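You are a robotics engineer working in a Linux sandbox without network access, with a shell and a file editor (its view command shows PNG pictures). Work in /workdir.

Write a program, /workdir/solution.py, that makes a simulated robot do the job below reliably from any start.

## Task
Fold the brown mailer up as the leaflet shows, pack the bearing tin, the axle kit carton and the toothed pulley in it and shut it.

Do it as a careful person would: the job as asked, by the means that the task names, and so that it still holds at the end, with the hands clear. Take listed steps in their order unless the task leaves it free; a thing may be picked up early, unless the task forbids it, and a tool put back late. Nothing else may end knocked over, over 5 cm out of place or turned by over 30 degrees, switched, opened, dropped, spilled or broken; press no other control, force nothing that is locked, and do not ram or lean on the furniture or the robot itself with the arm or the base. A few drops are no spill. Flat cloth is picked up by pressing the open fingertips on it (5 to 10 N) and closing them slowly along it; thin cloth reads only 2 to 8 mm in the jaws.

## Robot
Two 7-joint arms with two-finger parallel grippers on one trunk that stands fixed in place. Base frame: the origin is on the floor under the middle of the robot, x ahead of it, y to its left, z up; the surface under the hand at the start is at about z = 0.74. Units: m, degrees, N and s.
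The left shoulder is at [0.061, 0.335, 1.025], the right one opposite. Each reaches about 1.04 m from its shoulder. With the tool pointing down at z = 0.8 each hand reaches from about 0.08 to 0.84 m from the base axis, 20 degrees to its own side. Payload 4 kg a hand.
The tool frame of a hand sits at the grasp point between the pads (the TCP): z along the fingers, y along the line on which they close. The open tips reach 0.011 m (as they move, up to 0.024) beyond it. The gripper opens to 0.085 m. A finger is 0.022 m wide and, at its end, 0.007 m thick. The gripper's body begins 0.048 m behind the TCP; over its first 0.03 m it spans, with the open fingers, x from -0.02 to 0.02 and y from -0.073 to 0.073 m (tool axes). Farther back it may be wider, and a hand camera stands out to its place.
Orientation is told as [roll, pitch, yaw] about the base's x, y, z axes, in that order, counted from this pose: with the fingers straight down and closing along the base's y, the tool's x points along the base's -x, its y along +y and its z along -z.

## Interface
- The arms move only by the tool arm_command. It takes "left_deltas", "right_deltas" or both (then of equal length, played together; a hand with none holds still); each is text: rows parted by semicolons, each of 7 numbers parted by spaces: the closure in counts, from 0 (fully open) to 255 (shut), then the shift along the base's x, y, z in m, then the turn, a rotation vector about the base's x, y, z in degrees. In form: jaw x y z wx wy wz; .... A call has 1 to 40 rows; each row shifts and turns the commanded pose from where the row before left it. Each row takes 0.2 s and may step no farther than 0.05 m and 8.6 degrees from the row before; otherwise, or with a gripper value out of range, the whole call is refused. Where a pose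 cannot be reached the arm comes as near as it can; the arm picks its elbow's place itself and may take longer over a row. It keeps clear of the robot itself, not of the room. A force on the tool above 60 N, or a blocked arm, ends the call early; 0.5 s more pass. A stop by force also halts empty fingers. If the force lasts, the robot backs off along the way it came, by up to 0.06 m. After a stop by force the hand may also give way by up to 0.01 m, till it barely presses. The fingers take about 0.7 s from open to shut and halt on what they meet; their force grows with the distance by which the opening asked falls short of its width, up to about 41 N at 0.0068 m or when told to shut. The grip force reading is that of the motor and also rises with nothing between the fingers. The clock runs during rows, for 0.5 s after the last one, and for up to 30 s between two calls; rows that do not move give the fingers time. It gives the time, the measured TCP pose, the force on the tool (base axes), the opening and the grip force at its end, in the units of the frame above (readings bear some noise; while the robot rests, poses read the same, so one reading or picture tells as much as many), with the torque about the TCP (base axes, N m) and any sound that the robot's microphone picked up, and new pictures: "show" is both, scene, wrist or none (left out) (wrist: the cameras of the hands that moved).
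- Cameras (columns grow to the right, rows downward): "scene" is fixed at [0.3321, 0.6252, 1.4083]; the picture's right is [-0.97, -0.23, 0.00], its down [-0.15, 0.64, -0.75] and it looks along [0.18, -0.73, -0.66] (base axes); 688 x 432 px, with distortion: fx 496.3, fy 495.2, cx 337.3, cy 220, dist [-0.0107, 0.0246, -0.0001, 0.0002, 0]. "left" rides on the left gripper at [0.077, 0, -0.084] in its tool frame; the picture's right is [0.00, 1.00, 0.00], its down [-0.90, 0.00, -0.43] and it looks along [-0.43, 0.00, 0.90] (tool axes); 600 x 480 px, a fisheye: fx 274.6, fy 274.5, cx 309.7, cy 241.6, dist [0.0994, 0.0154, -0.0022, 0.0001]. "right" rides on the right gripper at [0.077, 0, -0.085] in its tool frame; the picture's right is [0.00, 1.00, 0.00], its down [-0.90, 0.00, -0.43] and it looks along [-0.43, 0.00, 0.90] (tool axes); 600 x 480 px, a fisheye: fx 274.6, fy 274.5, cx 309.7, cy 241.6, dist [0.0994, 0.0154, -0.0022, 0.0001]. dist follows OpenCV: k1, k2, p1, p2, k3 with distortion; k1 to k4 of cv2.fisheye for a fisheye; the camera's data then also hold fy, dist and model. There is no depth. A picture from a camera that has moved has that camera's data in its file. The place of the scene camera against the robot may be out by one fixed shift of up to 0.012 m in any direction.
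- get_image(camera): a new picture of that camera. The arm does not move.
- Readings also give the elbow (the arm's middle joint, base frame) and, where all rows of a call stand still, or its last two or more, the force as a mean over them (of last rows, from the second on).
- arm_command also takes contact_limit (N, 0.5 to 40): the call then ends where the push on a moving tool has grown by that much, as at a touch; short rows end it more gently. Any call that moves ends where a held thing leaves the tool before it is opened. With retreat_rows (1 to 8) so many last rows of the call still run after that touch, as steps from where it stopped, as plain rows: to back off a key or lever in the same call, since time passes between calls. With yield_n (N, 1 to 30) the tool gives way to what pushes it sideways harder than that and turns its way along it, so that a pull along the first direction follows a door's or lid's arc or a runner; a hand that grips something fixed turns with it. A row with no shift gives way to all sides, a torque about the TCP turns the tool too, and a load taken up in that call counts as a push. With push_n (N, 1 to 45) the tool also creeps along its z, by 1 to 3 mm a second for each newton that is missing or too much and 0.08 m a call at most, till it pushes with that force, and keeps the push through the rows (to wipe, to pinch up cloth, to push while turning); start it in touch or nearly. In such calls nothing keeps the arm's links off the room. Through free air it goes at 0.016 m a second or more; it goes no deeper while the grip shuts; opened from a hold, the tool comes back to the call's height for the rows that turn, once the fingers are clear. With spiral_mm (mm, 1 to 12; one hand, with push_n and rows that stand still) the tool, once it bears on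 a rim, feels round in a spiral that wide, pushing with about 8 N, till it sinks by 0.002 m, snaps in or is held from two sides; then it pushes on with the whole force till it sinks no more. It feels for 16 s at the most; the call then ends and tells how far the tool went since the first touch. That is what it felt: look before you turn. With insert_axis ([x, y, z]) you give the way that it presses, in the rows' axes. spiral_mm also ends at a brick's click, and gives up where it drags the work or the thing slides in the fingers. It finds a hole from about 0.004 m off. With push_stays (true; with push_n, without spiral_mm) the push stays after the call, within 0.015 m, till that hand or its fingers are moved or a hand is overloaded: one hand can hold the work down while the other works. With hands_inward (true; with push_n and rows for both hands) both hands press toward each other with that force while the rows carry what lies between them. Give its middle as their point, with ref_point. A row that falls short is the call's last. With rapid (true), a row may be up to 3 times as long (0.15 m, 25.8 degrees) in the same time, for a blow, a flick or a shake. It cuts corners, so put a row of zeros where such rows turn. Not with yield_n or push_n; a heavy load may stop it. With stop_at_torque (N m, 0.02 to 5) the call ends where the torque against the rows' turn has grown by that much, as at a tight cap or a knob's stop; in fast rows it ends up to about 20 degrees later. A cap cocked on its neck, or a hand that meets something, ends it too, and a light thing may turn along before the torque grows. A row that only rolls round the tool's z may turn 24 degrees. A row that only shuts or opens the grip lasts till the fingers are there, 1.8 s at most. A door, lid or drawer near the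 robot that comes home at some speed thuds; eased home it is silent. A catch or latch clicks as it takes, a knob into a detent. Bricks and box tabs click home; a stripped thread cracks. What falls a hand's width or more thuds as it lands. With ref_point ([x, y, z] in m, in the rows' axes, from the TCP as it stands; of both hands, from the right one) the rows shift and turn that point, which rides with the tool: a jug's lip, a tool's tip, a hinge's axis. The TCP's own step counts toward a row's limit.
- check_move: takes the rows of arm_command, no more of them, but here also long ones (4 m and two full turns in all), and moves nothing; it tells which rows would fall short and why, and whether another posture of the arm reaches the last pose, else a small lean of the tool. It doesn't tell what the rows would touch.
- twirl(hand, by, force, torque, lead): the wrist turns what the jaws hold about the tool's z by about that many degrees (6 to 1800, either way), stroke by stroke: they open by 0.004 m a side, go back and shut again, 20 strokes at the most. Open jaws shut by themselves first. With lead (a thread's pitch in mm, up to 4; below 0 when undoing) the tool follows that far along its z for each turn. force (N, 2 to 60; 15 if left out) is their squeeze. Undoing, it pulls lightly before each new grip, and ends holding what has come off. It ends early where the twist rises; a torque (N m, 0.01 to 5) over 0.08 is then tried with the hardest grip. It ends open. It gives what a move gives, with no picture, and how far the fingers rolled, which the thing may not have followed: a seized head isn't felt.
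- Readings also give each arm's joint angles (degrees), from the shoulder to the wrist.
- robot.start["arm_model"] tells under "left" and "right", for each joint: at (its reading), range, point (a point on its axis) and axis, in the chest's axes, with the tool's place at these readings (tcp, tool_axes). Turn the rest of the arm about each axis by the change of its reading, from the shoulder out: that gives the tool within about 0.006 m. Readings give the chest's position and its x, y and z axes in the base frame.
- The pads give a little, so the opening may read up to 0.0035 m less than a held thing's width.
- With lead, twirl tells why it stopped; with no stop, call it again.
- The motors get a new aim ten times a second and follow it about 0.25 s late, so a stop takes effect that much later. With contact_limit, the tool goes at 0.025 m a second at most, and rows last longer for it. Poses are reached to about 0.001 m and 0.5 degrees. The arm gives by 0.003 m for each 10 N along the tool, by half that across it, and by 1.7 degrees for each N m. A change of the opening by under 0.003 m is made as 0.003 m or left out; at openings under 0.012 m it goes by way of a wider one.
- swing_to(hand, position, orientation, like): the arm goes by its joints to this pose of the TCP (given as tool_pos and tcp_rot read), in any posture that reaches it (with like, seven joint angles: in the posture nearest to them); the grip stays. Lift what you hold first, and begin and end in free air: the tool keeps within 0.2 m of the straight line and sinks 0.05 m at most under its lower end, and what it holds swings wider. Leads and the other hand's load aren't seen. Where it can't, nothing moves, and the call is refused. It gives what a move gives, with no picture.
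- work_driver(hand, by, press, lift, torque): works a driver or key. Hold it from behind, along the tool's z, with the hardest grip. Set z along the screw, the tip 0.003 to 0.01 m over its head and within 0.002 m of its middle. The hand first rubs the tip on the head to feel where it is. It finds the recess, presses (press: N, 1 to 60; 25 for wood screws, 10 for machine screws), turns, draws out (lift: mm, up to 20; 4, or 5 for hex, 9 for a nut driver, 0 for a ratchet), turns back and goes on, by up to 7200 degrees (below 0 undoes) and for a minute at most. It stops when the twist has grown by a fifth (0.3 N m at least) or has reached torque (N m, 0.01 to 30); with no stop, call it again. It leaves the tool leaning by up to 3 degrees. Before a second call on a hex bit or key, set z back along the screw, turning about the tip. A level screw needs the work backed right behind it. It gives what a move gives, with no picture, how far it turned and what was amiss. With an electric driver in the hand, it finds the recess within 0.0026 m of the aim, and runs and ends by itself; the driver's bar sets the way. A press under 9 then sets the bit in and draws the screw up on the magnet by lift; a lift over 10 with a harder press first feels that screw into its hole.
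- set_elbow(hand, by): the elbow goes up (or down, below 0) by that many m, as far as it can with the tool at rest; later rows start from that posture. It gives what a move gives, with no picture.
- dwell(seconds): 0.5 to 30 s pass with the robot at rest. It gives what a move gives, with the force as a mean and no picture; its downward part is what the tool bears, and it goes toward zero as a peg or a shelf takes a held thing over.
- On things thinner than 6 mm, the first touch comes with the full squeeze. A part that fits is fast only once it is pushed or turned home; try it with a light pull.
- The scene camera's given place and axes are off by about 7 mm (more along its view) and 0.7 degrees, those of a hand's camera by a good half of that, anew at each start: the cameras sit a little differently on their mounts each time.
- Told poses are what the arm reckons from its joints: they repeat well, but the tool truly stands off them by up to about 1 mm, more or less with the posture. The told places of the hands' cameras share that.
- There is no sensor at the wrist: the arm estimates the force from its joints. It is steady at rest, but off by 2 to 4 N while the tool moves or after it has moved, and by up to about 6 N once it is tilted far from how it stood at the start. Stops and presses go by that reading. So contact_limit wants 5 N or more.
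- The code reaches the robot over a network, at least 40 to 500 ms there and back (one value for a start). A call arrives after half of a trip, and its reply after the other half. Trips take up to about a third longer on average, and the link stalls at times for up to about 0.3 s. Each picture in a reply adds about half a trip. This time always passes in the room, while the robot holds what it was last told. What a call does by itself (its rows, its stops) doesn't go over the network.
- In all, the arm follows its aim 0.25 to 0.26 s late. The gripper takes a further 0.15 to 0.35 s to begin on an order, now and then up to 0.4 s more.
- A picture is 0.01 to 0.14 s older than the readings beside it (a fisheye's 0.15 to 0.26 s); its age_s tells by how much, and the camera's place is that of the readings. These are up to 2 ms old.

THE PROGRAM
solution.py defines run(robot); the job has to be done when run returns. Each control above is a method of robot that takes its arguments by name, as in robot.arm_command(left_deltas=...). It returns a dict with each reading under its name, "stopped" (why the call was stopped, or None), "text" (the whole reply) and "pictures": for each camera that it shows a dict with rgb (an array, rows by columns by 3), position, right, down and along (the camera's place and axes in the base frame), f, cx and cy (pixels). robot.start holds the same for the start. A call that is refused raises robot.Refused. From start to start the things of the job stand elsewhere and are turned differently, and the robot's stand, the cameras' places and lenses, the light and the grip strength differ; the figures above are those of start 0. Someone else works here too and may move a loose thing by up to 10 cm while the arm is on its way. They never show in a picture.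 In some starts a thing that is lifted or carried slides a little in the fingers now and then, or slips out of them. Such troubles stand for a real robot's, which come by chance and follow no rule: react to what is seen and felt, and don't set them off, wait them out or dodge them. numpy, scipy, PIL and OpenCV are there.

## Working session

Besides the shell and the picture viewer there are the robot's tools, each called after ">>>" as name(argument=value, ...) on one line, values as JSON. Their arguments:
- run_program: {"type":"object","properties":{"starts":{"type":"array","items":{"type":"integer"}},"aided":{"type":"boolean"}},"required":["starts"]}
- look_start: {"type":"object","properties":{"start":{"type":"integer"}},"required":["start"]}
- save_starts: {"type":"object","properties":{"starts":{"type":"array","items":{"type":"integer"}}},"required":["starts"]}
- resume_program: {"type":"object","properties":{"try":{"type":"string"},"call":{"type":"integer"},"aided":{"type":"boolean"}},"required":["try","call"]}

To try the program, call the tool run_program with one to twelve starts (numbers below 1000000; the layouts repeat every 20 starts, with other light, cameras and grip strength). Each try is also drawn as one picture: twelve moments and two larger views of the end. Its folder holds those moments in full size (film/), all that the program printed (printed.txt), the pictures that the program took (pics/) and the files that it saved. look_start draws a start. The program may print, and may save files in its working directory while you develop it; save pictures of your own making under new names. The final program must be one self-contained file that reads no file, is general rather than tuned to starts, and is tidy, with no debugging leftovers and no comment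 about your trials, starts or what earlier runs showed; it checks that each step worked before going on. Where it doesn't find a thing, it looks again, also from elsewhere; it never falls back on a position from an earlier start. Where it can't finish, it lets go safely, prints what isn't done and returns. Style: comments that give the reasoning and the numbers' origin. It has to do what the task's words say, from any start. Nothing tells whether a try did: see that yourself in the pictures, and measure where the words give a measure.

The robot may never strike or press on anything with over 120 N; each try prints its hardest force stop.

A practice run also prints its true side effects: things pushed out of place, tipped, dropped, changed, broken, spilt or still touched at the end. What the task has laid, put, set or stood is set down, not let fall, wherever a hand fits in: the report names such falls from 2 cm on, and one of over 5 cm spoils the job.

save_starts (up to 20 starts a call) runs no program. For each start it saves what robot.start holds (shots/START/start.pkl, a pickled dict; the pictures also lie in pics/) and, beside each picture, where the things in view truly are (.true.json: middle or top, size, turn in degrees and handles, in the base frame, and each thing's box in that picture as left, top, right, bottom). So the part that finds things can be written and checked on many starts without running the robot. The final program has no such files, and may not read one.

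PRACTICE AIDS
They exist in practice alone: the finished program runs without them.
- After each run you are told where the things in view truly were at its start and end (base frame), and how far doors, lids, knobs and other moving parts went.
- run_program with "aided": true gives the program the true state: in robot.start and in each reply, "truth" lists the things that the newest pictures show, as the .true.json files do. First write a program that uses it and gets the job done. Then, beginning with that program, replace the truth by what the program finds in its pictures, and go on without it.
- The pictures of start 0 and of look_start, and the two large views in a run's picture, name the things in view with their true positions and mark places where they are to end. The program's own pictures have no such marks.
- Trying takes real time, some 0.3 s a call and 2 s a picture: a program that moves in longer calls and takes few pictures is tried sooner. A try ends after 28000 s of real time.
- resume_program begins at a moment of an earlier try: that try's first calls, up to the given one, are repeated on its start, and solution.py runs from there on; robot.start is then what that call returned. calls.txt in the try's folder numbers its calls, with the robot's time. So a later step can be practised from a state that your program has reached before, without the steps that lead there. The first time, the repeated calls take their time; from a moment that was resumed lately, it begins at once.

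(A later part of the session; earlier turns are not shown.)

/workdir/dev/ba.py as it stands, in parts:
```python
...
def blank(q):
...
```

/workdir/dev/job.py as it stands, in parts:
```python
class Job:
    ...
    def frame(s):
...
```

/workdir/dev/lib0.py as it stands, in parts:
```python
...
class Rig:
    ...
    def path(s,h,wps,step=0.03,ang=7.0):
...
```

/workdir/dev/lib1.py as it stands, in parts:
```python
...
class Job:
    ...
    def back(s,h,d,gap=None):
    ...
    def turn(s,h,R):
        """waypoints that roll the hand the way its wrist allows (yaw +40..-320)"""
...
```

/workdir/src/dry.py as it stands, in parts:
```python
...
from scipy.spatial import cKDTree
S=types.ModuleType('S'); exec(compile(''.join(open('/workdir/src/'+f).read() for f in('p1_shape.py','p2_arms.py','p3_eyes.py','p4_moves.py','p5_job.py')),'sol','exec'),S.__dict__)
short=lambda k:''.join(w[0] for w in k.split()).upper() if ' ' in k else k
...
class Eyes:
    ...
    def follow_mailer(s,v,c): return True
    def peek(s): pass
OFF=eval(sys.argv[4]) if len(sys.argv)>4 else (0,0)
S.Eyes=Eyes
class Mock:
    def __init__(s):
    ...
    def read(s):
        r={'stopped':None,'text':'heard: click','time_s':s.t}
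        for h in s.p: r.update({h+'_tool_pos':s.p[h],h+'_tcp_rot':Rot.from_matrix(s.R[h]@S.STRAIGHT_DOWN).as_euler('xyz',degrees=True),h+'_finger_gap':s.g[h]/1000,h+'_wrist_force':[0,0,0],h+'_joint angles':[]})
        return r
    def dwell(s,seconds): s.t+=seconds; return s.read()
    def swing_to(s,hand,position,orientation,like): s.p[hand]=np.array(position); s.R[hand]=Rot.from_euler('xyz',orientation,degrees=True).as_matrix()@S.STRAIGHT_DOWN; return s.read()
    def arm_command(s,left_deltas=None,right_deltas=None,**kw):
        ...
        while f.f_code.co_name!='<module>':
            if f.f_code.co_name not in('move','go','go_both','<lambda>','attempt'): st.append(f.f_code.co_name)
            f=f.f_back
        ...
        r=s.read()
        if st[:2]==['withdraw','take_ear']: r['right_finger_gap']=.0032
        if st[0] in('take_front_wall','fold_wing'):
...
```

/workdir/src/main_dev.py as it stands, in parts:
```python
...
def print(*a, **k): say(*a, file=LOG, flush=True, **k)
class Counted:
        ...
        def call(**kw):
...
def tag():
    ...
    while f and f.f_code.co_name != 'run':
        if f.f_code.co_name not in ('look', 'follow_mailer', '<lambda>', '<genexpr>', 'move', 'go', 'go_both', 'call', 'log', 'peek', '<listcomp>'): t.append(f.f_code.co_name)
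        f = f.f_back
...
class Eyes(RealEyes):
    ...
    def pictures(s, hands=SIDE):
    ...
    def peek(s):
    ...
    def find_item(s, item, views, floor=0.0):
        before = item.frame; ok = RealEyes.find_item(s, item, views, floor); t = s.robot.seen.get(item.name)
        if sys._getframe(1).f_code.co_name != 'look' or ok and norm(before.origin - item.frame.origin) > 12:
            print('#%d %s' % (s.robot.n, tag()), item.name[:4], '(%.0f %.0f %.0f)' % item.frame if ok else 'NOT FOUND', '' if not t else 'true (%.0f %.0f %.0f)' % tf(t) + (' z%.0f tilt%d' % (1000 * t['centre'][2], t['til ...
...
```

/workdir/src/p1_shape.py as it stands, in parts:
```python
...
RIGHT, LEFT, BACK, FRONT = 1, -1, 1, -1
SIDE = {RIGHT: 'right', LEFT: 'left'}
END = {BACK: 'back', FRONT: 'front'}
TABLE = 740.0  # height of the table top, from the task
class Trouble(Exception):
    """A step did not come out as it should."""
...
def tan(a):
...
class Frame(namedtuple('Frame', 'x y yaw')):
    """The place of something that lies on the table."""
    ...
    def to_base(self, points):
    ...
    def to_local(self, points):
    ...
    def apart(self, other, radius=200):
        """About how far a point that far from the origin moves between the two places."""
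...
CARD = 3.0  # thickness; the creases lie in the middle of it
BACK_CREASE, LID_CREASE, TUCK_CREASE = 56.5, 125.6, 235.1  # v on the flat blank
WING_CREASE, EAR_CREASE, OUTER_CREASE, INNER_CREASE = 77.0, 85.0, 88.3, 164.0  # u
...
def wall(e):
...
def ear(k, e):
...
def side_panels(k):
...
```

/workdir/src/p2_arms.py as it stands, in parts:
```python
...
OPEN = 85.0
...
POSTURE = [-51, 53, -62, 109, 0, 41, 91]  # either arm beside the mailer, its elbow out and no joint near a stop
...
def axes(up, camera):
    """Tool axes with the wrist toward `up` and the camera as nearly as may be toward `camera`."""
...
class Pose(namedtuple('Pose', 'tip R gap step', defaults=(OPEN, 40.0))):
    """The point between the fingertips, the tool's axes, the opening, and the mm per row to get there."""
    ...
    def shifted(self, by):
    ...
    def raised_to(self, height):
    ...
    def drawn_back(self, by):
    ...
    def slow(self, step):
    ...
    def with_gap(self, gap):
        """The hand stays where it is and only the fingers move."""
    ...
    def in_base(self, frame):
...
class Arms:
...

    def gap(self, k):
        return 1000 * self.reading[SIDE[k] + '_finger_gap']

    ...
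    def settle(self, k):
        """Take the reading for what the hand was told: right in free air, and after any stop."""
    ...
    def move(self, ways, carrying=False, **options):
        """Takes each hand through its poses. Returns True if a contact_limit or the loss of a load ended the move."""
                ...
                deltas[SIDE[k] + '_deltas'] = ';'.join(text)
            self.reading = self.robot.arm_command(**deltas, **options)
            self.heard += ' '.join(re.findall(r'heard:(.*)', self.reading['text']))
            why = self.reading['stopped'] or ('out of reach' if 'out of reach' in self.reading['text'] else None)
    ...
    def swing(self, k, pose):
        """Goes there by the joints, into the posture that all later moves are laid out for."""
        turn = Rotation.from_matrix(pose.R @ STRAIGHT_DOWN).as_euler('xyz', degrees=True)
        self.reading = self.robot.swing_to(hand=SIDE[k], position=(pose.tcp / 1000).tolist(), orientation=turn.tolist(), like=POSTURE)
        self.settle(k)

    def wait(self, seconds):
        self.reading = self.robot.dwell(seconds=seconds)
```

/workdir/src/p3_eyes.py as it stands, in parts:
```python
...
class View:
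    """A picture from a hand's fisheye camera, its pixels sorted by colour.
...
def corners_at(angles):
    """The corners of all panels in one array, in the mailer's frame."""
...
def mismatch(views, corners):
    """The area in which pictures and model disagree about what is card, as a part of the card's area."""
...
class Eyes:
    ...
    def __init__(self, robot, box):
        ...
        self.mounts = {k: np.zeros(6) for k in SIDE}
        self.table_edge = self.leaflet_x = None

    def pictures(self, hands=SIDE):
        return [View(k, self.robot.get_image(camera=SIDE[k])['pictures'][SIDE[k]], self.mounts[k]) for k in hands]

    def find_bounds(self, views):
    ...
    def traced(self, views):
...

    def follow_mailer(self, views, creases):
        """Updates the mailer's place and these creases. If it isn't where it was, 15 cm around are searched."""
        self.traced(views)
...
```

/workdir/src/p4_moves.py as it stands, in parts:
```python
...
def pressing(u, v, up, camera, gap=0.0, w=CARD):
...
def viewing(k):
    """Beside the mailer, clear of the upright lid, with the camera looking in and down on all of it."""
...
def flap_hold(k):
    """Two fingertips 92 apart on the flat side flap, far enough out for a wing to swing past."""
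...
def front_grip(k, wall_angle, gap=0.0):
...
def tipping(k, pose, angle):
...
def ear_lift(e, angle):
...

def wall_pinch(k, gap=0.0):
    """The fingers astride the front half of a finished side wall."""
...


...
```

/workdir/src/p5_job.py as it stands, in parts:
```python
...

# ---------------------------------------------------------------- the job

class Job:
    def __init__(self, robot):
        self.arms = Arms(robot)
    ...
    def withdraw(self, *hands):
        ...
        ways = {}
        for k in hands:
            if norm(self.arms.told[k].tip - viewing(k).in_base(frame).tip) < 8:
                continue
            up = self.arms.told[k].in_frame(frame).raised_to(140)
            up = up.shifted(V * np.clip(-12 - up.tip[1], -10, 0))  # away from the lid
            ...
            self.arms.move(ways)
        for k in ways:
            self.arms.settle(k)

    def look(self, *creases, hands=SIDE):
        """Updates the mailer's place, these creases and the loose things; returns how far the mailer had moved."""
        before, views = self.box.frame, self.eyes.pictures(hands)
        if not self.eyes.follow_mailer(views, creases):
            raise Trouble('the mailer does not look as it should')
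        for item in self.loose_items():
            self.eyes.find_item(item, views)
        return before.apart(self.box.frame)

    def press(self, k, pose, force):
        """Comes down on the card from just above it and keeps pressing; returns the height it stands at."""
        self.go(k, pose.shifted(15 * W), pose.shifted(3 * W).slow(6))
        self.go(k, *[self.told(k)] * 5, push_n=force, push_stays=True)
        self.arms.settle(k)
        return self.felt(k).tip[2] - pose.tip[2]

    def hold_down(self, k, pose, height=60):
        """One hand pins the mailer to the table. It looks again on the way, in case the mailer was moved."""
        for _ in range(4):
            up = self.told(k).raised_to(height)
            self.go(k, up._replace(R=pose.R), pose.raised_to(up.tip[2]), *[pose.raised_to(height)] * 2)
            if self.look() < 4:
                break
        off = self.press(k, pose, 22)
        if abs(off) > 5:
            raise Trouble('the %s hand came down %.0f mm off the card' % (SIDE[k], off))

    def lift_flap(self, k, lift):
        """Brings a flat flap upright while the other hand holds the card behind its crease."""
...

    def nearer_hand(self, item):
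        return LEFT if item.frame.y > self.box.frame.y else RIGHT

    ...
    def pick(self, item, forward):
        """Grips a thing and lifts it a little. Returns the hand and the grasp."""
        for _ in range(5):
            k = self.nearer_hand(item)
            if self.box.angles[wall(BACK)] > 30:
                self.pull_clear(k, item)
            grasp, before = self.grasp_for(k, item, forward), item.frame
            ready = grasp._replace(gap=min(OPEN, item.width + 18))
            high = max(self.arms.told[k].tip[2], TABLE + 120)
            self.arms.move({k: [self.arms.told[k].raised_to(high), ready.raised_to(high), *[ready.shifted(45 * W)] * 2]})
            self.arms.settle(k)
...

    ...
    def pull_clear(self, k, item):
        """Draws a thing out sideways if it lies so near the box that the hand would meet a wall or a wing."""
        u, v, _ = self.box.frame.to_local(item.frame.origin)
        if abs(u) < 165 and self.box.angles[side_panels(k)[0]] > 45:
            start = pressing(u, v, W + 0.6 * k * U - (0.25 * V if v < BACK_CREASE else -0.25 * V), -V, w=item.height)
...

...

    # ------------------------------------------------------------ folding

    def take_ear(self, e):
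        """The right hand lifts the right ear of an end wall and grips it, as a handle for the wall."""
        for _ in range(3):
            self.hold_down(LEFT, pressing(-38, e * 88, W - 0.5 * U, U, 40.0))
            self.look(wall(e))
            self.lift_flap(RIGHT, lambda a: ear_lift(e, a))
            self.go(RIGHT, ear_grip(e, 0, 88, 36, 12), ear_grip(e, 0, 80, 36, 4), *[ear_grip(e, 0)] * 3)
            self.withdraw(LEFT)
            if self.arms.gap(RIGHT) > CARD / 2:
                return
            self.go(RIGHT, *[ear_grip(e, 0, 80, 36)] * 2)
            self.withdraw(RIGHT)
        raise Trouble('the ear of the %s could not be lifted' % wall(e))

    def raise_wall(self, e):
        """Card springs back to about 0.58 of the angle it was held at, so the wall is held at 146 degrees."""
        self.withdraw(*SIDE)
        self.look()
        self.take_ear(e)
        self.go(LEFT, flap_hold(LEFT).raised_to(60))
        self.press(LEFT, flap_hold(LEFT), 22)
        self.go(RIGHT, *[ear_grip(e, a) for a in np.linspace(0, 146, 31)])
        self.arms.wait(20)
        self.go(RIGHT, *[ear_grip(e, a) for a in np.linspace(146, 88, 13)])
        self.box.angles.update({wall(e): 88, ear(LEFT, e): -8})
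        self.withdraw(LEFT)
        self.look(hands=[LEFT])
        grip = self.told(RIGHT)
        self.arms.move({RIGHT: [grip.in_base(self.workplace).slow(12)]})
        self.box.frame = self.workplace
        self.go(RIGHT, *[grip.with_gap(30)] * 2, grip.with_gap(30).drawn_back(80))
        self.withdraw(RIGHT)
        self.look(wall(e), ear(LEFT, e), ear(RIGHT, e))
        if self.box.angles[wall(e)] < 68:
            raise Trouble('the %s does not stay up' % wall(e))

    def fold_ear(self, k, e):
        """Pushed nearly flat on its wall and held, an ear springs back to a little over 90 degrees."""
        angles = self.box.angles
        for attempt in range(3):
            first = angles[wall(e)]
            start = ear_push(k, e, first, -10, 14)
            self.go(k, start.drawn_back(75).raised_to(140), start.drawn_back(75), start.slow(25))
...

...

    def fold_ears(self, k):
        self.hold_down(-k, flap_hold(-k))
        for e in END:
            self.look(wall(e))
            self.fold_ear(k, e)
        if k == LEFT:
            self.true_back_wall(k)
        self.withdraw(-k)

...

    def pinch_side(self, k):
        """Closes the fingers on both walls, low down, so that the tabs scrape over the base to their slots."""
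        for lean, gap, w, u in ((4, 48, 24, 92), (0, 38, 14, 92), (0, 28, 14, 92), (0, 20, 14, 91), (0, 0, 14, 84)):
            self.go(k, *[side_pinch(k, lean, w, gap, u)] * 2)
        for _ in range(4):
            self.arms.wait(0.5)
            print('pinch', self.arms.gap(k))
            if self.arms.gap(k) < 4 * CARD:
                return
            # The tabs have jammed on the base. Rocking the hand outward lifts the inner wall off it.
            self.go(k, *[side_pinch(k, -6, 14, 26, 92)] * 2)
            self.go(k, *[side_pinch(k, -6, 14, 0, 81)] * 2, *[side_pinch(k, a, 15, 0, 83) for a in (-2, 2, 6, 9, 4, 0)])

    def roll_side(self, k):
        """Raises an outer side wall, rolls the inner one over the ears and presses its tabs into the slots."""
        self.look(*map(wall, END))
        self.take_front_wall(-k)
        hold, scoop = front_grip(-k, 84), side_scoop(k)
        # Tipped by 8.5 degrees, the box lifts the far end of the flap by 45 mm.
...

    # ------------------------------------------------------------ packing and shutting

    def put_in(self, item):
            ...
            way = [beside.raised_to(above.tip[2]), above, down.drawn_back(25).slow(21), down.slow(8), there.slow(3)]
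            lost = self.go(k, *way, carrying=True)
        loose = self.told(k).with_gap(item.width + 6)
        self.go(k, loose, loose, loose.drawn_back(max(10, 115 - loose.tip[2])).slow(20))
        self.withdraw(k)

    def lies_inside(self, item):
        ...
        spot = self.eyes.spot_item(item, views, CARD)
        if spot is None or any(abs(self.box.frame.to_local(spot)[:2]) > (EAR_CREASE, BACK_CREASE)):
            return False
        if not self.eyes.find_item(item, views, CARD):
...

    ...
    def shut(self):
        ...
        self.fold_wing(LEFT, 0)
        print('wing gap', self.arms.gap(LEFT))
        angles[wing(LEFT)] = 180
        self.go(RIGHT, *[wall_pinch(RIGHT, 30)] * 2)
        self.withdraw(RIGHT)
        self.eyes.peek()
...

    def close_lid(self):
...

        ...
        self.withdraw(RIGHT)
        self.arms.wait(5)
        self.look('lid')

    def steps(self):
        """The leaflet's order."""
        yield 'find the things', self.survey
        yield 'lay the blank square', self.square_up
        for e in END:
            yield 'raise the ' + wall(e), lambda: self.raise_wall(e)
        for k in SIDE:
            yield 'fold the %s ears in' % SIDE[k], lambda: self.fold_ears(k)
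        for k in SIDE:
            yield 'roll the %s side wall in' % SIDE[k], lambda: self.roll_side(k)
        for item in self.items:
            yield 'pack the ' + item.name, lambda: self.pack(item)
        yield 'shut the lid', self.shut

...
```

```bash
cd /workdir/src; cat sub.py; cp p5_job.py old_p5.py; cat > /tmp/e1.py <<'E'
import sys; sys.path.insert(0,'/workdir/src')
from sub import sub
sub('/workdir/src/p2_arms.py',
("""            self.reading = self.robot.arm_command(**deltas, **options)
""","""            self.call('arm_command', **deltas, **options)
"""),
("""    def gap(self, k):
""","""    def call(self, control, **arguments):
        try:
            self.reading = getattr(self.robot, control)(**arguments)
        except self.robot.Refused as refusal:
            for k in SIDE:
                self.settle(k)
            raise Trouble('a move was refused: %s' % refusal) from refusal

    def gap(self, k):
"""),
("""        self.reading = self.robot.swing_to(hand=SIDE[k], position=(pose.tcp / 1000).tolist(), orientation=turn.tolist(), like=POSTURE)
        self.settle(k)
""","""        self.call('swing_to', hand=SIDE[k], position=(pose.tcp / 1000).tolist(), orientation=turn.tolist(), like=POSTURE)
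        self.settle(k)

    def wrist_flipped(self, k):
        \"\"\"A move that straightens the wrist may leave it bent the other way, with its stops elsewhere.\"\"\"
        return self.reading[SIDE[k] + '_joint angles'][5] < 0
"""),
("""        self.reading = self.robot.dwell(seconds=seconds)""","""        self.call('dwell', seconds=seconds)"""))

sub('/workdir/src/p3_eyes.py',
("""    def follow_mailer(self, views, creases):
""","""    def choose_shape(self, views, shapes):
        \"\"\"Of these sets of crease angles, takes the one that looks most like the pictures.\"\"\"
        self.traced(views)
        self.box.angles.update(min(shapes, key=lambda shape: mismatch(
            views, self.box.frame.to_base(corners_at({**self.box.angles, **shape})))))

    def follow_mailer(self, views, creases):
"""))

sub('/workdir/src/p5_job.py',
("""        for k in ways:
            self.arms.settle(k)

    def look(""","""        for k in ways:
            self.arms.settle(k)
            if self.arms.wrist_flipped(k):
                # A swing may stray by 200 mm, so it is made well away from the lid.
                far = viewing(k).shifted(140 * k * U + 110 * W).in_base(frame)
                self.arms.move({k: [far]})
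                self.arms.swing(k, far)
                self.arms.move({k: [viewing(k).in_base(frame)] * 2})

    def let_go(self):
        \"\"\"Sets down or releases what the hands hold, and backs them out the way they point.\"\"\"
        for k in SIDE:
            self.arms.settle(k)
            if self.arms.gap(k) > self.arms.told[k].gap + 1.5:
                if self.arms.gap(k) > 25:  # one of the things, not card
                    self.set_down(k)
                self.arms.move({k: [self.arms.told[k].with_gap(min(OPEN, self.arms.gap(k) + 16))] * 3})
        for k in SIDE:
            if self.arms.told[k].tip[2] < TABLE + 140 or abs(self.told(k).tip[0]) < 150:
                self.arms.move({k: [self.arms.told[k].drawn_back(85).slow(15)]})
            self.withdraw(k)

    def set_down(self, k):
        \"\"\"Lowers a held thing till it bears, beside the box unless it is inside already.\"\"\"
        pose = self.told(k)
        if abs(pose.tip[0]) < 150 and pose.tip[2] > 50:
            pose = pose.raised_to(105)
            self.go(k, pose, pose.shifted((k * 190 - pose.tip[0]) * U))
        self.go(k, self.told(k).shifted(-self.told(k).tip[2] * W).slow(5), contact_limit=8)

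    def look("""),
("""        self.go(k, *[self.told(k)] * 5, push_n=force, push_stays=True)
        self.arms.settle(k)
        return self.felt(k).tip[2] - pose.tip[2]
""","""        self.bear_down(k, force)
        return self.felt(k).tip[2] - pose.tip[2]

    def bear_down(self, k, force):
        self.go(k, *[self.told(k)] * 5, push_n=force, push_stays=True)
        self.arms.settle(k)
"""),
# pick guard
("""            k = self.nearer_hand(item)
            if self.box.angles[wall(BACK)] > 30:
                self.pull_clear(k, item)
""","""            k = self.nearer_hand(item)
            if self.box.angles[wall(BACK)] > 30:
                self.pull_clear(k, item)
"""),
("""        u, v, _ = self.box.frame.to_local(item.frame.origin)
        if abs(u) < 165 and self.box""","""        if self.over_floor(item.frame.origin):
            raise Trouble('the %s has fallen into the box' % item.name)
        u, v, _ = self.box.frame.to_local(item.frame.origin)
        if abs(u) < 165 and self.box"""),
("""    def nearer_hand(self, item):""","""    def over_floor(self, point):
        return all(abs(self.box.frame.to_local(point)[:2]) < (EAR_CREASE, BACK_CREASE))

    def nearer_hand(self, item):"""),
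("""        if spot is None or any(abs(self.box.frame.to_local(spot)[:2]) > (EAR_CREASE, BACK_CREASE)):
""","""        if spot is None or not self.over_floor(spot):
"""),
# tidy
("""    # ------------------------------------------------------------ folding

    def take_ear(self, e):
        \"\"\"The right hand lifts the right ear of an end wall and grips it, as a handle for the wall.\"\"\"
        for _ in range(3):
            self.hold_down(LEFT, pressing(-38, e * 88, W - 0.5 * U, U, 40.0))
            self.look(wall(e))
            self.lift_flap(RIGHT, lambda a: ear_lift(e, a))
            self.go(RIGHT, ear_grip(e, 0, 88, 36, 12), ear_grip(e, 0, 80, 36, 4), *[ear_grip(e, 0)] * 3)
            self.withdraw(LEFT)
            if self.arms.gap(RIGHT) > CARD / 2:
                return
            self.go(RIGHT, *[ear_grip(e, 0, 80, 36)] * 2)
            self.withdraw(RIGHT)
        raise Trouble('the ear of the %s could not be lifted' % wall(e))

    def raise_wall(self, e):
        \"\"\"Card springs back to about 0.58 of the angle it was held at, so the wall is held at 146 degrees.\"\"\"
        self.withdraw(*SIDE)
        self.look()
        self.take_ear(e)
        self.go(LEFT, flap_hold(LEFT).raised_to(60))
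        self.press(LEFT, flap_hold(LEFT), 22)
        self.go(RIGHT, *[ear_grip(e, a) for a in np.linspace(0, 146, 31)])
        self.arms.wait(20)
        self.go(RIGHT, *[ear_grip(e, a) for a in np.linspace(146, 88, 13)])
        self.box.angles.update({wall(e): 88, ear(LEFT, e): -8})
        self.withdraw(LEFT)
        self.look(hands=[LEFT])
        grip = self.told(RIGHT)
        self.arms.move({RIGHT: [grip.in_base(self.workplace).slow(12)]})
        self.box.frame = self.workplace
        self.go(RIGHT""","""    def carry_back(self, k):
        \"\"\"Slides the box to the workplace by what the hand holds of it.\"\"\"
        self.arms.move({k: [self.told(k).in_base(self.workplace).slow(12)]})
        self.box.frame = self.workplace

    def get_ready(self, *creases):
        \"\"\"Sees how things stand before a step, and puts right what has been moved since the last.\"\"\"
        angles = self.box.angles
        self.withdraw(*SIDE)
        if not self.eyes.follow_mailer(self.eyes.pictures(), creases):
            found = any(self.eyes.follow_mailer(views, creases) for views in self.tour())
            self.withdraw(*SIDE)
            if not found:
                raise Trouble('the mailer does not look as it should')
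        for item in self.loose_items():
            self.eyes.find_item(item, self.eyes.latest)
        if angles[wall(BACK)] < 5:
            self.square_up()
        elif angles[wall(FRONT)] > 55 and angles['lid'] < 20 and self.box.frame.apart(self.workplace) > 35:
            self.take_front_wall(RIGHT)
            self.carry_back(RIGHT)
            self.leave_front_wall(RIGHT)
            self.look(*map(wall, END))
        if angles[side_panels(LEFT)[0]] < 80:
            self.clear_table([self.box.frame] * 2, slack=25)
            self.withdraw(*SIDE)

    # ------------------------------------------------------------ folding

    def take_ear(self, e):
        \"\"\"The right hand grips the right ear of an end wall, as a handle for it; the left one pins the blank.\"\"\"
        angles = self.box.angles
        if angles[wall(e)] < 20:
            self.hold_down(LEFT, pressing(-38, e * 88, W - 0.5 * U, U, 40.0), 60 + 3 * angles[wall(e)])
            angles[wall(e)] = 0
            self.look()
            self.lift_flap(RIGHT, lambda a: ear_lift(e, a))
            self.go(RIGHT, ear_grip(e, 0, 88, 36, 12), ear_grip(e, 0, 80, 36, 4), *[ear_grip(e, 0)] * 3)
            self.withdraw(LEFT)
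            self.go(LEFT, flap_hold(LEFT).raised_to(60))
            self.press(LEFT, flap_hold(LEFT), 22)
        else:  # a wall that is part way up holds its ear out already
            self.hold_down(LEFT, flap_hold(LEFT))
            ready = ear_grip(e, angles[wall(e)], max(angles[ear(RIGHT, e)], 65 - angles[wall(e)]), 50)
            self.go(RIGHT, ready.drawn_back(70).raised_to(140), ready.drawn_back(70), ready.slow(15), *[ready._replace(gap=0)] * 3)
        if self.arms.gap(RIGHT) < CARD / 2:
            raise Trouble('the ear of the %s could not be gripped' % wall(e))

    def raise_wall(self, e):
        \"\"\"Card springs back to about 0.58 of the angle it was held at, so the wall is held at 146 degrees.\"\"\"
        self.get_ready(wall(e), ear(LEFT, e), ear(RIGHT, e))
        if self.box.angles[wall(e)] > 76:
            return
        self.take_ear(e)
        self.go(RIGHT, *[ear_grip(e, a) for a in np.linspace(0, 146, 31) if a >= self.box.angles[wall(e)]])
        self.arms.wait(20)
        self.go(RIGHT, *[ear_grip(e, a) for a in np.linspace(146, 88, 13)])
        self.box.angles.update({wall(e): 88, ear(LEFT, e): -8, ear(RIGHT, e): 0})
        if self.arms.gap(RIGHT) < CARD / 2:
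            raise Trouble('the ear of the %s slipped out of the fingers' % wall(e))
        self.withdraw(LEFT)
        self.look(hands=[LEFT])
        grip = self.told(RIGHT)
        self.carry_back(RIGHT)
        self.go(RIGHT"""),
("""        if self.box.angles[wall(e)] < 68:
""","""        if self.box.angles[wall(e)] < 76:
"""),
("""    def fold_ears(self, k):
        self.hold_down(-k, flap_hold(-k))
        for e in END:
            self.look(wall(e))
            self.fold_ear(k, e)
""","""    def fold_ears(self, k):
        self.get_ready(*map(wall, END), *[ear(k, e) for e in END])
        self.hold_down(-k, flap_hold(-k))
        for e in END:
            if self.box.angles[ear(k, e)] < 84:
                self.look(wall(e))
                self.fold_ear(k, e)
"""),
("""    def pinch_side(self, k):""","""    def leave_front_wall(self, k):
        self.go(k, *[front_grip(k, self.box.angles[wall(FRONT)], gap) for gap in (0, 30, 30)])
        self.withdraw(k)

    def pinch_side(self, k):"""),
)
s=open('/workdir/src/p5_job.py').read()
a=s.index('    def roll_side(self, k):'); b=s.index('    # ------------------------------------------------------------ packing and shutting')
s=s[:a]+'''    def fork_side(self, k):
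        """Gets under the flat side flap, raises the outer wall and bends the inner one over till it lies level."""
        hold, scoop = front_grip(-k, 84), side_scoop(k)
        # Tipped by 8.5 degrees, the box lifts the far end of the flap by 45 mm.
        self.go_both({-k: [tipping(-k, hold, a) for a in np.linspace(1, 8.5, 5)],
                      k: [scoop.drawn_back(55).raised_to(130), scoop.drawn_back(55)]})
        self.go(k, scoop.slow(10), scoop)
        self.go_both({-k: [tipping(-k, hold, a) for a in (6, 4, 2, 0)] + [hold.shifted(-2 * W)],
                      k: [side_fork(k, 40, 0).with_gap(0).slow(6)]})
        self.go(k, *[side_fork(k, 40, 0)] * 4,
                *[side_fork(k, a, b) for a, b in zip(range(40, 90, 7), (2, 5, 8, 10, 12, 13, 14, 15))],
                *[side_fork(k, 90, b) for b in (25, 35, 45, 55, 65, 75, 83, 90)])

    def fork_curled_side(self, k):
        """The same for a flap that has been rolled before and has sprung part way back."""
        poses = [tipping(k, side_fork(k, 90, 90), a) for a in np.linspace(95 - self.box.angles[side_panels(k)[0]], 0, 8)]
        self.go(k, poses[0].drawn_back(70).raised_to(140), poses[0].drawn_back(70), poses[0].slow(15), *poses)

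    def roll_side(self, k):
        """Raises an outer side wall, rolls the inner one over the ears and presses its tabs into the slots."""
        angles, names = self.box.angles, side_panels(k)
        self.withdraw(*SIDE)
        self.eyes.choose_shape(self.eyes.pictures(), [dict(zip(names, shape)) for shape in SIDE_SHAPES])
        self.get_ready(*map(wall, END))
        self.take_front_wall(-k)
        if angles[names[1]] < 30:
            self.fork_side(k)
        else:
            self.fork_curled_side(k)
        self.arms.heard = ''
        self.pinch_side(k)
        self.go(-k, front_grip(-k, 90).shifted(-2 * W).slow(3))
        angles.update(dict.fromkeys(names + [ear(k, e) for e in END] + [wall(FRONT)], 90))
        top = pressing(k * 84, -6, W + 0.1 * k * U, -V, w=73)
        self.go(k, *[side_pinch(k, 0, 14, 30, 100)] * 2, side_pinch(k, 0, 100, 30, 100), *[top.shifted(25 * W)] * 2)
        off = self.press(k, top, 18)
        # The narrow wall top is a poor lever on its two stiff creases, so it may take more.
        for force in (26, 34, 42):
            print('side', force, off, self.felt(k).tip[2] - top.tip[2], self.arms.force(k), self.arms.heard)
            self.eyes.peek()
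            if 'click' not in self.arms.heard:
                self.bear_down(k, force)
        self.withdraw(k)
        self.leave_front_wall(-k)
        self.look(*map(wall, END))
        if 'click' not in self.arms.heard:
            raise Trouble('the tabs of the %s side wall did not click home' % SIDE[k])

'''+s[b:]
a=s.index('    def pinch_side(self, k):'); b=s.index('    def fork_side(self, k):')
s=s[:a]+'''    def pinch_side(self, k):
        """Closes the fingers on both walls, low down, so that the tabs scrape over the base to their slots."""
        self.go(k, *[side_pinch(k, lean, w) for lean, w in ((32, 46), (24, 44), (16, 42), (9, 37))])
        for lean, gap, w, u in ((4, 48, 24, 92), (0, 38, 14, 92), (0, 28, 14, 92), (0, 20, 14, 91), (0, 0, 14, 84)):
            self.go(k, *[side_pinch(k, lean, w, gap, u)] * 2)
        for _ in range(4):
            self.arms.wait(0.5)
            print('pinch', self.arms.gap(k))
            if self.arms.gap(k) < 2.3 * CARD:  # it should read outer wall, ears and inner wall
                raise Trouble('the fingers missed the %s side wall' % SIDE[k])
            if self.arms.gap(k) < 4 * CARD:
                return
            # The tabs have jammed on the base. Rocking the hand outward lifts the inner wall off it.
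            self.go(k, *[side_pinch(k, -6, 14, 26, 92)] * 2)
            self.go(k, *[side_pinch(k, -6, 14, 0, 81)] * 2, *[side_pinch(k, a, 15, 0, 83) for a in (-2, 2, 6, 9, 4, 0)])
        raise Trouble('the tabs of the %s side wall jam on the base' % SIDE[k])

'''+s[b:]
s=s.replace('''

# ---------------------------------------------------------------- the job
''','''
# Outer wall, wall top and inner wall as a side flap may be met: flat, sprung back from each stage of the roll, rolled.
SIDE_SHAPES = ((0, 0, 0), (22, 5, 5), (46, 8, 5), (48, 42, 15), (50, 45, 55), (90, 90, 90))


# ---------------------------------------------------------------- the job
''')
open('/workdir/src/p5_job.py','w').write(s)
sub('/workdir/src/p3_eyes.py',
("""        return [View(k, self.robot.get_image(camera=SIDE[k])['pictures'][SIDE[k]], self.mounts[k]) for k in hands]
""","""        self.latest = [View(k, self.robot.get_image(camera=SIDE[k])['pictures'][SIDE[k]], self.mounts[k]) for k in hands]
        return self.latest
"""),("""        self.table_edge = self.leaflet_x = None
""","""        self.table_edge = self.leaflet_x = None
        self.latest = []
"""))
sub('/workdir/src/p5_job.py',
("""            lost = self.go(k, *way, carrying=True)
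        loose = self.told(k).with_gap(item.width + 6)
""","""            self.go(k, *way, carrying=True)
        item.frame = Frame(*self.arms.told[k].tip[:2], item.frame.yaw)
        loose = self.told(k).with_gap(item.width + 6)
"""),
("""        for _ in range(5):
            self.put_in(item)
            self.look()
            if self.lies_inside(item):
                break
            self.search(item)
        else:
""","""        self.get_ready()
        for _ in range(5):
            if not self.over_floor(item.frame.origin):
                self.put_in(item)
                self.look()
            if self.lies_inside(item):
                break
            self.search(item)
        else:
"""),
("""        angles = self.box.angles
        for _ in range(4):
            self.look('lid')
""","""        angles = self.box.angles
        self.get_ready('lid')
        for _ in range(4):
"""),
("""        print('wing gap', self.arms.gap(LEFT))
""","""        print('wing gap', self.arms.gap(LEFT))
        if not 1.3 * CARD < self.arms.gap(LEFT) < 3 * CARD:
            raise Trouble('the fingers missed the left lid wing')
"""),
("""        self.arms.wait(5)
        self.look('lid')
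""","""        self.arms.wait(5)
        self.look('lid')
        if angles['lid'] < 84:
            raise Trouble('the lid does not stay shut')

    def attempt(self, step):
        \"\"\"Each step begins by seeing how far it has got, so one that fails can simply be begun again.\"\"\"
        for tries_left in (3, 2, 1, 0):
            try:
                return step()
            except Trouble as trouble:
                print('AGAIN', trouble)
                self.let_go()
                if not tries_left or step == self.shut:
                    raise
"""))
E
python3 /tmp/e1.py; sed -i "s/def peek(s): pass/def peek(s): pass\n    latest=[]\n    def choose_shape(s,v,sh): s.box.angles.update(sh[SHAPE])/; s/^OFF=/SHAPE=int(sys.argv[5]) if len(sys.argv)>5 else 0\nOFF=/; s/h+'_joint angles':\[\]/h+'_joint angles':[0]*7/; s/'<lambda>','attempt')/'<lambda>','attempt','call')/; s/^class Mock:/class Mock:\n    Refused=KeyError/; s/if st\[:2\]==\['withdraw','take_ear'\]: r\['right_finger_gap'\]=.0032/if 'raise_wall' in st and s.g['right']<2: r['right_finger_gap']=.0032/; s/def dwell(s,seconds): s.t+=seconds; return s.read()/def dwell(s,seconds):\n        s.t+=seconds; r=s.read()\n        if seconds==.5: r['left_finger_gap']=r['right_finger_gap']=.0095\n        return r/" dry.py; sed -i "s/'<listcomp>'): t.append/'<listcomp>', 'attempt'): t.append/" main_dev.py; python3 dry.py 19 6 11 | cut -c1-200; python3 dry.py 19 6 6 "(0,0)" 4 | cut -c1-200
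```

```text
def sub(f,*pairs):
    s=open(f).read()
    for a,b in pairs:
        assert s.count(a)==1,(a,s.count(a)); s=s.replace(a,b)
    open(f,'w').write(s)
== find the things
== roll the right side wall in
   pinch_side<roll_side 2 HANDS=23@0
   pinch_side<roll_side 2 HANDS=28@0
   pinch_side<roll_side 2 r RFE=-1/foll@0 r RBE=-1/link@0
pinch 9.5
   roll_side 3 l FW=-1/foll@0
side 26 3.0098549198161777 3.0098549198161777 [0 0 0]  click click click click click click click click click click
side 34 3.0098549198161777 3.0098549198161777 [0 0 0]  click click click click click click click click click click
side 42 3.0098549198161777 3.0098549198161777 [0 0 0]  click click click click click click click click click click
== roll the left side wall in
   pinch_side<roll_side 2 HANDS=23@0
   pinch_side<roll_side 2 HANDS=28@0
   pinch_side<roll_side 2 l LFE=-1/foll@0 l LBE=-1/link@0
pinch 9.5
   roll_side 3 r FW=-1/foll@0
side 26 3.0018445223947197 3.0018445223947197 [0 0 0]  click click click click click click click click click click
side 34 3.0018445223947197 3.0018445223947197 [0 0 0]  click click click click click click click click click click
side 42 3.0018445223947197 3.0018445223947197 [0 0 0]  click click click click click click click click click click
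== pack the bearing tin
   put_in<pack 17 l base=3/pad@16 l FW=5/cam@16
   put_in<pack 7 l base=4/pad@0 l FW=5/cam@0
bearing tin lies at -26.0 29.0
== pack the axle kit carton
   put_in<pack 17 r base=4/pad@16
   put_in<pack 7 r base=3/pad@0 r RIW=7/link@0 r RWT=7/link@0
axle kit carton lies at 37.0 6.0
== pack the toothed pulley
   put_in<pack 17 r base=3/pad@16
   put_in<pack 8 r base=4/pad@0
toothed pulley lies at -20.0 -18.0
== shut the lid
   fold_wing<shut 24 l LLW=-1/palm@22
   fold_wing<shut 8 l LLW=-1/palm@2
wing gap 5.2
   fold_wing<shut 24 r RLW=-1/palm@22
   fold_wing<shut 8 r RLW=-1/palm@2
   shut 15 r RLW=-1/palm@0
   close_lid<shut 30 r TF=-2/link@23
   close_lid<shut 6 r TF=-2/box@4
   close_lid<shut 11 l LOW=7/foll@0 l LWT=7/foll@0
lid [ 10.   -32.61  82.  ] [0 0 0]  click click click click click
time 338.19999999999993
== find the things
== roll the right side wall in
   fork_curled_side<roll_side 27 r RWT=-1/foll@25 r ROW=-0/foll@24
   pinch_side<roll_side 5 r RIW=-2/foll@4 r RWT=4/foll@0
   pinch_side<roll_side 2 r RIW=-2/link@0 r RWT=7/link@0
   pinch_side<roll_side 2 r RIW=-1/link@0 HANDS=23@0
   pinch_side<roll_side 2 r RIW=-1/link@0 r RWT=7/link@0 HANDS=27@0
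   pinch_side<roll_side 2 r RIW=-1/palm@0
   pinch_side<roll_side 2 r RFE=-1/foll@0 r RBE=-1/link@0 r RIW=-1/link@0
pinch 9.5
   roll_side 3 l FW=-1/foll@0
side 26 2.99880924283633 2.99880924283633 [0 0 0]  click click click click click click click click click click
side 34 2.99880924283633 2.99880924283633 [0 0 0]  click click click click click click click click click click
side 42 2.99880924283633 2.99880924283633 [0 0 0]  click click click click click click click click click click
time 76.10000000000002
```

```bash
cd /workdir/src; cat > /tmp/e2.py <<'E'
import sys; sys.path.insert(0,'/workdir/src')
from sub import sub
sub('/workdir/src/p5_job.py',
("""        for k in ways:
            self.arms.settle(k)
            if self.arms.wrist_flipped(k):""","""        for k in hands:
            if k in ways:
                self.arms.settle(k)
            if self.arms.wrist_flipped(k):"""),
("""        self.withdraw(*SIDE)
        self.eyes.choose_shape(self.eyes.pictures(), [dict(zip(names, shape)) for shape in SIDE_SHAPES])
        self.get_ready(*map(wall, END))
        self.take_front_wall(-k)
        if angles[names[1]] < 30:
""","""        if angles[names[0]]:  # it has been worked on before
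            self.eyes.choose_shape(self.eyes.pictures(), [dict(zip(names, shape)) for shape in SIDE_SHAPES])
        self.get_ready(*map(wall, END))
        self.take_front_wall(-k)
        if angles[names[1]] < 30:
            angles[names[0]] = 40
"""))
E
python3 /tmp/e2.py; ./build.sh 6:11:030_start19
```

```text
030_start19 resume at call 161 433.0
```

>>> resume_program(try="030_start19", call=161, aided=true)

```text
start 19: the program ran to its end; ended at 698 s after 168 calls; force stops 0; side effects: none; picture: runs/034_start19/film.png
truly, at the start (base frame, m): brown mailer middle [0.47, -0.15, 0.741], turned 42.0 degrees; bearing tin middle [0.448, 0.204, 0.748], turned -69.0 degrees; brown mailer inside top [0.467, -0.147, 0.743], turned 42.0 degrees; axle kit carton middle [0.411, -0.405, 0.748], turned -150.0 degrees; toothed pulley middle [0.521, -0.416, 0.748], turned -103.0 degrees; brown mailer lid middle [0.35, -0.015, 0.741], turned to -0.0 degrees (shut 90.0, open 0.0); brown mailer right lid wing middle [0.427, 0.053, 0.741], turned to 0.0 degrees (shut 90.0, open 0.0); brown mailer tuck flap middle [0.293, 0.049, 0.741], turned to -0.0 degrees (shut 90.0, open 0.0); brown mailer back wall middle [0.409, -0.081, 0.741], turned to -0.0 degrees (shut 90.0, open 0.0); brown mailer right back ear middle [0.493, -0.009, 0.741], turned to 0.0 degrees (shut 90.0, open 0.0); brown mailer left lid wing middle [0.273, -0.083, 0.741], turned to 0.0 degrees (shut 90.0, open 0.0); brown mailer left back ear middle [0.328, -0.156, 0.741], turned to 0.0 degrees (shut 90.0, open 0.0); brown mailer right outer wall middle [0.562, -0.068, 0.741], turned to -0.0 degrees (shut 90.0, open 0.0); brown mailer right wall top middle [0.59, -0.043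, 0.741], turned to 0.0 degrees (shut 90.0, open 0.0); brown mailer left front ear middle [0.447, -0.29, 0.741], turned to -0.0 degrees (shut 90.0, open 0.0); brown mailer right inner wall middle [0.618, -0.018, 0.741], turned to 0.0 degrees (shut 90.0, open 0.0)
truly, at the end (base frame, m): brown mailer middle [0.479, 0.001, 0.741], turned -91.0 degrees; bearing tin middle [0.44, 0.339, 0.748], turned -69.0 degrees; brown mailer inside top [0.483, 0.001, 0.743], turned -91.0 degrees; axle kit carton middle [0.411, -0.405, 0.748], turned -150.0 degrees; toothed pulley middle [0.521, -0.416, 0.748], turned -103.0 degrees; brown mailer right wall top middle [0.476, -0.13, 0.799], turned to 41.5 degrees (shut 90.0, open 0.0); brown mailer right inner wall middle [0.476, -0.097, 0.811], turned to 72.7 degrees (shut 90.0, open 0.0); brown mailer left lid wing middle [0.562, 0.102, 0.863], turned to 0.1 degrees (shut 90.0, open 0.0); brown mailer right lid wing middle [0.558, -0.103, 0.863], turned to 0.2 degrees (shut 90.0, open 0.0); brown mailer left inner wall middle [0.483, 0.199, 0.743], turned to 0.5 degrees (shut 90.0, open 0.0); brown mailer left wall top middle [0.482, 0.162, 0.742], turned to 0.8 degrees (shut 90.0, open 0.0); brown mailer right outer wall middle [0.476, -0.109, 0.768], turned to 51.0 degrees (shut 90.0, open 0.0); brown mailer right front ear middle [0.444, -0.083, 0.776], turned to 89.9 degrees (shut 90.0, open 0.0); brown mailer left front ear middle [0.447, 0.083, 0.776], turned to 98.8 degrees (shut 90.0, open 0.0); brown mailer left outer wall middle [0.481, 0.124, 0.742], turned to 0.2 degrees (shut 90.0, open 0.0); brown mailer right back ear middle [0.515, -0.083, 0.779], turned to 92.8 degrees (shut 90.0, open 0.0)
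truly, parts that move: brown mailer lid turns from 90 (shut) to 0 (open) degrees: -0 at the start, -0.1 to -0 on the way, -0.1 at the end; brown mailer right lid wing turns from 90 (shut) to 0 (open) degrees: 0 at the start, 0 to 0.2 on the way, 0.2 at the end; brown mailer tuck flap turns from 90 (shut) to 0 (open) degrees: -0 at the start, -0 to -0 on the way, -0 at the end; brown mailer back wall turns from 90 (shut) to 0 (open) degrees: -0 at the start, -0 to 85.7 on the way, 78.5 at the end; brown mailer right back ear turns from 90 (shut) to 0 (open) degrees: 0 at the start, 0 to 122.1 on the way, 92.8 at the end; brown mailer left lid wing turns from 90 (shut) to 0 (open) degrees: 0 at the start, 0 to 0.1 on the way, 0.1 at the end; brown mailer left back ear turns from 90 (shut) to 0 (open) degrees: 0 at the start, 0 to 98.1 on the way, 97.7 at the end; brown mailer right outer wall turns from 90 (shut) to 0 (open) degrees: -0 at the start, -0 to 91.1 on the way, 51 at the end
TROUBLE in roll the right side wall in the tabs of the right side wall did not click home
```

```bash
cd /workdir; cut -c1-230 runs/034_start19/log.txt; ls runs/034_start19/pics | grep png | tr '\n' ' '
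```

```text
== 6 roll the right side wall in t=433 call=161
#167 get_ready<roll_side 0% (475 0 -91) err -0.9 0.1 0.1 BW=85 FW=70 RBE=94/93 RFE=95/98 LBE=96 LFE=95/99
#167 get_ready<roll_side bear NOT FOUND true (440 339 -69)
#167 get_ready<roll_side axle NOT FOUND true (411 -405 -150)
#167 get_ready<roll_side toot NOT FOUND true (521 -416 -103)
#170 take_front_wall<roll_side 1% (476 0 -91) err -0.2 0.3 -0.1 FW=70/70 LBE=96/98
pinch 9.2
side 26 -0.6495224425219135 -0.6495224425219135 [-4.1 -0.3 17.2] 
#190 roll_side peek (476 0 -91) err -1.2 -0.7 -0.1 BW=85/81 FW=90/90 RBE=90/97 RFE=90/89 ROW=90/52 RWT=90/46 RIW=90/71
side 34 -0.6495224425219135 -1.3358482146548454 [-6.8  1.5 25.2] 
#194 roll_side peek (476 0 -91) err -1.2 -0.7 -0.1 RBE=90/104 ROW=90/55
side 42 -0.6495224425219135 -2.1206495019276304 [-6.9  2.3 34. ] 
#198 roll_side peek (476 0 -91) err -1.2 -0.7 -0.1 RBE=90/111
#204 roll_side 4% (476 1 -91) err -0.6 -0.0 0.2 BW=81 FW=87 RBE=90/93 RFE=90/92 ROW=90/50 RWT=90/41 RIW=90/62
AGAIN the tabs of the right side wall did not click home
#210 get_ready<roll_side 0% (476 1 -91) err -1.0 0.1 0.1 ROW=50/50 RWT=45/41 RIW=55/62
#210 get_ready<roll_side bear NOT FOUND true (440 339 -69)
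#210 get_ready<roll_side axle NOT FOUND true (411 -405 -150)
#210 get_ready<roll_side toot NOT FOUND true (521 -416 -103)
#213 take_front_wall<roll_side 1% (477 2 -91) err -0.2 0.5 -0.2 BW=80/81 FW=87/87
pinch 9.2
side 26 0.4633892652785221 0.4633892652785221 [-1.5  0.6 17.5] 
#230 roll_side peek (477 2 -91) err -1.2 0.5 -0.2 BW=80/78 FW=90/90 RBE=90/97 ROW=90/54 RWT=90/43 RIW=90/72
side 34 0.4633892652785221 -0.42210103749044947 [-3.8  2.2 25.8] 
#234 roll_side peek (477 2 -91) err -1.2 0.5 -0.2 RBE=90/105
side 42 0.4633892652785221 -1.011932117870117 [-4.3  4.1 33.5] 
#238 roll_side peek (477 2 -91) err -1.2 0.5 -0.2 RBE=90/111 ROW=90/58
#244 roll_side 4% (477 1 -91) err -1.1 0.2 -0.3 BW=76 RBE=90/93 ROW=90/51 RIW=90/69
AGAIN the tabs of the right side wall did not click home
#250 get_ready<roll_side 0% (477 1 -91) err -1.0 -0.0 -0.2 FW=87 ROW=50/51 RWT=45/42 RIW=55/69
#250 get_ready<roll_side bear NOT FOUND true (440 339 -69)
#250 get_ready<roll_side axle NOT FOUND true (411 -405 -150)
#250 get_ready<roll_side toot NOT FOUND true (521 -416 -103)
#253 take_front_wall<roll_side 1% (478 2 -91) err -0.4 0.5 -0.4 BW=76/77 FW=87/87
pinch 9.2
side 26 0.34139758349118665 0.34139758349118665 [ 0.2 -0.9 16.8] 
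#270 roll_side peek (478 2 -91) err -1.4 0.5 -0.4 FW=90/90 RBE=90/96 ROW=90/54 RWT=90/42 RIW=90/74
side 34 0.34139758349118665 -0.24503700863823497 [-1.6  1.5 26. ] 
#274 roll_side peek (478 2 -91) err -1.4 0.5 -0.4 RBE=90/102
side 42 0.34139758349118665 -1.1259696928443077 [-4.4  2.7 33.8] 
#278 roll_side peek (478 2 -91) err -1.4 0.5 -0.4 BW=76/80 RBE=90/112 ROW=90/59
#284 roll_side 3% (477 1 -91) err -0.8 0.3 -0.3 RBE=90/93 ROW=90/51
AGAIN the tabs of the right side wall did not click home
#290 get_ready<roll_side 0% (477 1 -91) err -0.6 0.3 -0.3 FW=87 ROW=50/51 RWT=45/42 RIW=55/72
#290 get_ready<roll_side bear NOT FOUND true (440 339 -69)
#290 get_ready<roll_side axle NOT FOUND true (411 -405 -150)
#290 get_ready<roll_side toot NOT FOUND true (521 -416 -103)
#293 take_front_wall<roll_side 1% (478 2 -92) err 0.1 0.8 -0.6 FW=87/87
pinch 9.2
side 26 0.6496056054450605 0.6496056054450605 [-2.4 -1.8 17.2] 
#310 roll_side peek (478 2 -92) err -0.9 0.8 -0.6 FW=90/90 RBE=90/96 ROW=90/54 RWT=90/42 RIW=90/74
side 34 0.6496056054450605 -0.24124159623801233 [-3.1  0.7 24.9] 
#314 roll_side peek (478 2 -92) err -0.9 0.8 -0.6 RBE=90/101
side 42 0.6496056054450605 -1.421847016638992 [-5.5  3.5 34.7] 
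#318 roll_side peek (478 2 -92) err -0.9 0.8 -0.6 RBE=90/112 ROW=90/60
#324 roll_side 3% (478 1 -91) err -1.1 0.1 -0.2 RBE=90/93 ROW=90/51
AGAIN the tabs of the right side wall did not click home
TROUBLE the tabs of the right side wall did not click home [[-47.0, 49.0, -53.9, 107.0, -10.4, 43.9, 102.4], [-49.2, 48.6, -56.5, 110.4, -9.6, 40.4, 99.7]] 
204_right.png 205_left.png 208_right.png 209_left.png 228_right.png 229_left.png 230_scene.png 232_right.png 233_left.png 234_scene.png 236_right.png 237_left.png 238_scene.png 243_right.png 244_left.png 247_right.png 248_left.png 249_right.png 250_left.png 253_right.png 254_left.png 269_right.png 270_left.png 271_scene.png 273_right.png 274_left.png 275_scene.png 277_right.png 278_left.png 279_scene.png 284_right.png 285_left.png 288_right.png 289_left.png 290_right.png 291_left.png 293_right.png 294_left.png 310_right.png 311_left.png 312_scene.png 314_right.png 315_left.png 316_scene.png 318_right.png 319_left.png 320_scene.png 325_right.png 326_left.png 329_right.png 330_left.png 331_right.png 332_left.png 334_right.png 335_left.png 351_right.png 352_left.png 353_scene.png 355_right.png 356_left.png 357_scene.png 359_right.png 360_left.png 361_scene.png 366_right.png 367_left.png 370_right.png 371_left.png 372_scene.png 
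```

```bash
cd /workdir/src; cat > /tmp/e3.py <<'E'
import sys; sys.path.insert(0,'/workdir/src')
from sub import sub
s=open('/workdir/src/p5_job.py').read()
a=s.index("        top = pressing(k * 84, -6, W + 0.1 * k * U, -V, w=73)"); b=s.index("        self.leave_front_wall(-k)\n        self.look(*map(wall, END))\n        if 'click'")
s=s[:a]+"""        self.press_home(k)
        self.withdraw(k)
"""+s[b:]
s=s.replace('''    def fork_side(self, k):''','''    def press_home(self, k):
        """The fingers keep the walls together, but loosely, while the palm presses the wall top down."""
        middle = self.felt(k).tip[0]
        for outward, gap in ((1, 10.6), (2.5, 10.3), (-0.5, 10)):
            above = side_press(middle + k * outward, 22, gap)
            self.go(k, *[self.told(k).with_gap(14)] * 2, above._replace(gap=14).slow(8), above, above, above)
            print('loose', self.arms.gap(k), self.arms.force(k), self.felt(k).tip)
            self.eyes.peek()
            self.go(k, above.shifted(-22 * W).slow(1), contact_limit=32)
            print('home', self.arms.gap(k), self.arms.force(k), self.felt(k).tip, self.arms.heard, self.arms.reading['stopped'])
            self.eyes.peek()
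            if 'click' in self.arms.heard:
                break
        self.go(k, *[above._replace(gap=30)] * 3)

    def fork_side(self, k):''')
open('/workdir/src/p5_job.py','w').write(s)
sub('/workdir/src/p4_moves.py',
('''def wall_pinch(k''','''def side_press(u, w, gap):
    """The fingers astride a side wall. The palm is 72 behind their tips, as high as the wall; leaning makes it touch first."""
    return Pose(np.array([u, 14.0, w]), axes(W - V * tan(28), -V), gap)


def wall_pinch(k'''))
sub('/workdir/src/main_dev.py',("co_name != 'look' or","co_name not in ('look', 'get_ready') or"))
E
python3 /tmp/e3.py; python3 dry.py 19 6 7 | cut -c1-200; ./build.sh 6:11:030_start19
```

```text
== find the things
== roll the right side wall in
   fork_side<roll_side 20 r RIW=-2/foll@9
   pinch_side<roll_side 2 HANDS=23@0
   pinch_side<roll_side 2 HANDS=28@0
   pinch_side<roll_side 2 r RFE=-1/foll@0 r RBE=-1/link@0
pinch 9.5
   roll_side 3 l FW=-1/foll@0
   press_home<roll_side 9 r RWT=3/link@6
loose 10.691764705882353 [0 0 0] [85.   14.01 22.01]
   press_home<roll_side 22 r RWT=-2/palm@7 r ROW=-0/palm@5 r RIW=0/palm@5 r RFE=0/palm@9 r FW=3/body@21
home 10.691764705882353 [0 0 0] [85.   14.01  0.01]  click click click click click click click click click None
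   press_home<roll_side 3 r RWT=4/palm@0 r RIW=4/palm@0 r ROW=4/palm@0
   withdraw<roll_side 21 HANDS=27@0
== roll the left side wall in
   fork_side<roll_side 20 l LIW=-2/foll@9
   pinch_side<roll_side 2 HANDS=23@0
   pinch_side<roll_side 2 HANDS=28@0
   pinch_side<roll_side 2 l LFE=-1/foll@0 l LBE=-1/link@0
pinch 9.5
   roll_side 3 r FW=-1/foll@0
   press_home<roll_side 9 l LWT=3/link@6
loose 10.691764705882353 [0 0 0] [-85.    14.01  22.  ]
   press_home<roll_side 22 l LWT=-2/palm@7 l LOW=-0/palm@5 l LIW=0/palm@5 l LFE=0/palm@9 l FW=3/body@21
home 10.691764705882353 [0 0 0] [-85.    14.01   0.  ]  click click click click click click click click click None
   press_home<roll_side 3 l LWT=4/palm@0 l LIW=4/palm@0 l LOW=4/palm@0
   withdraw<roll_side 21 HANDS=28@0
time 147.20000000000007030_start19 resume at call 161 433.0
```

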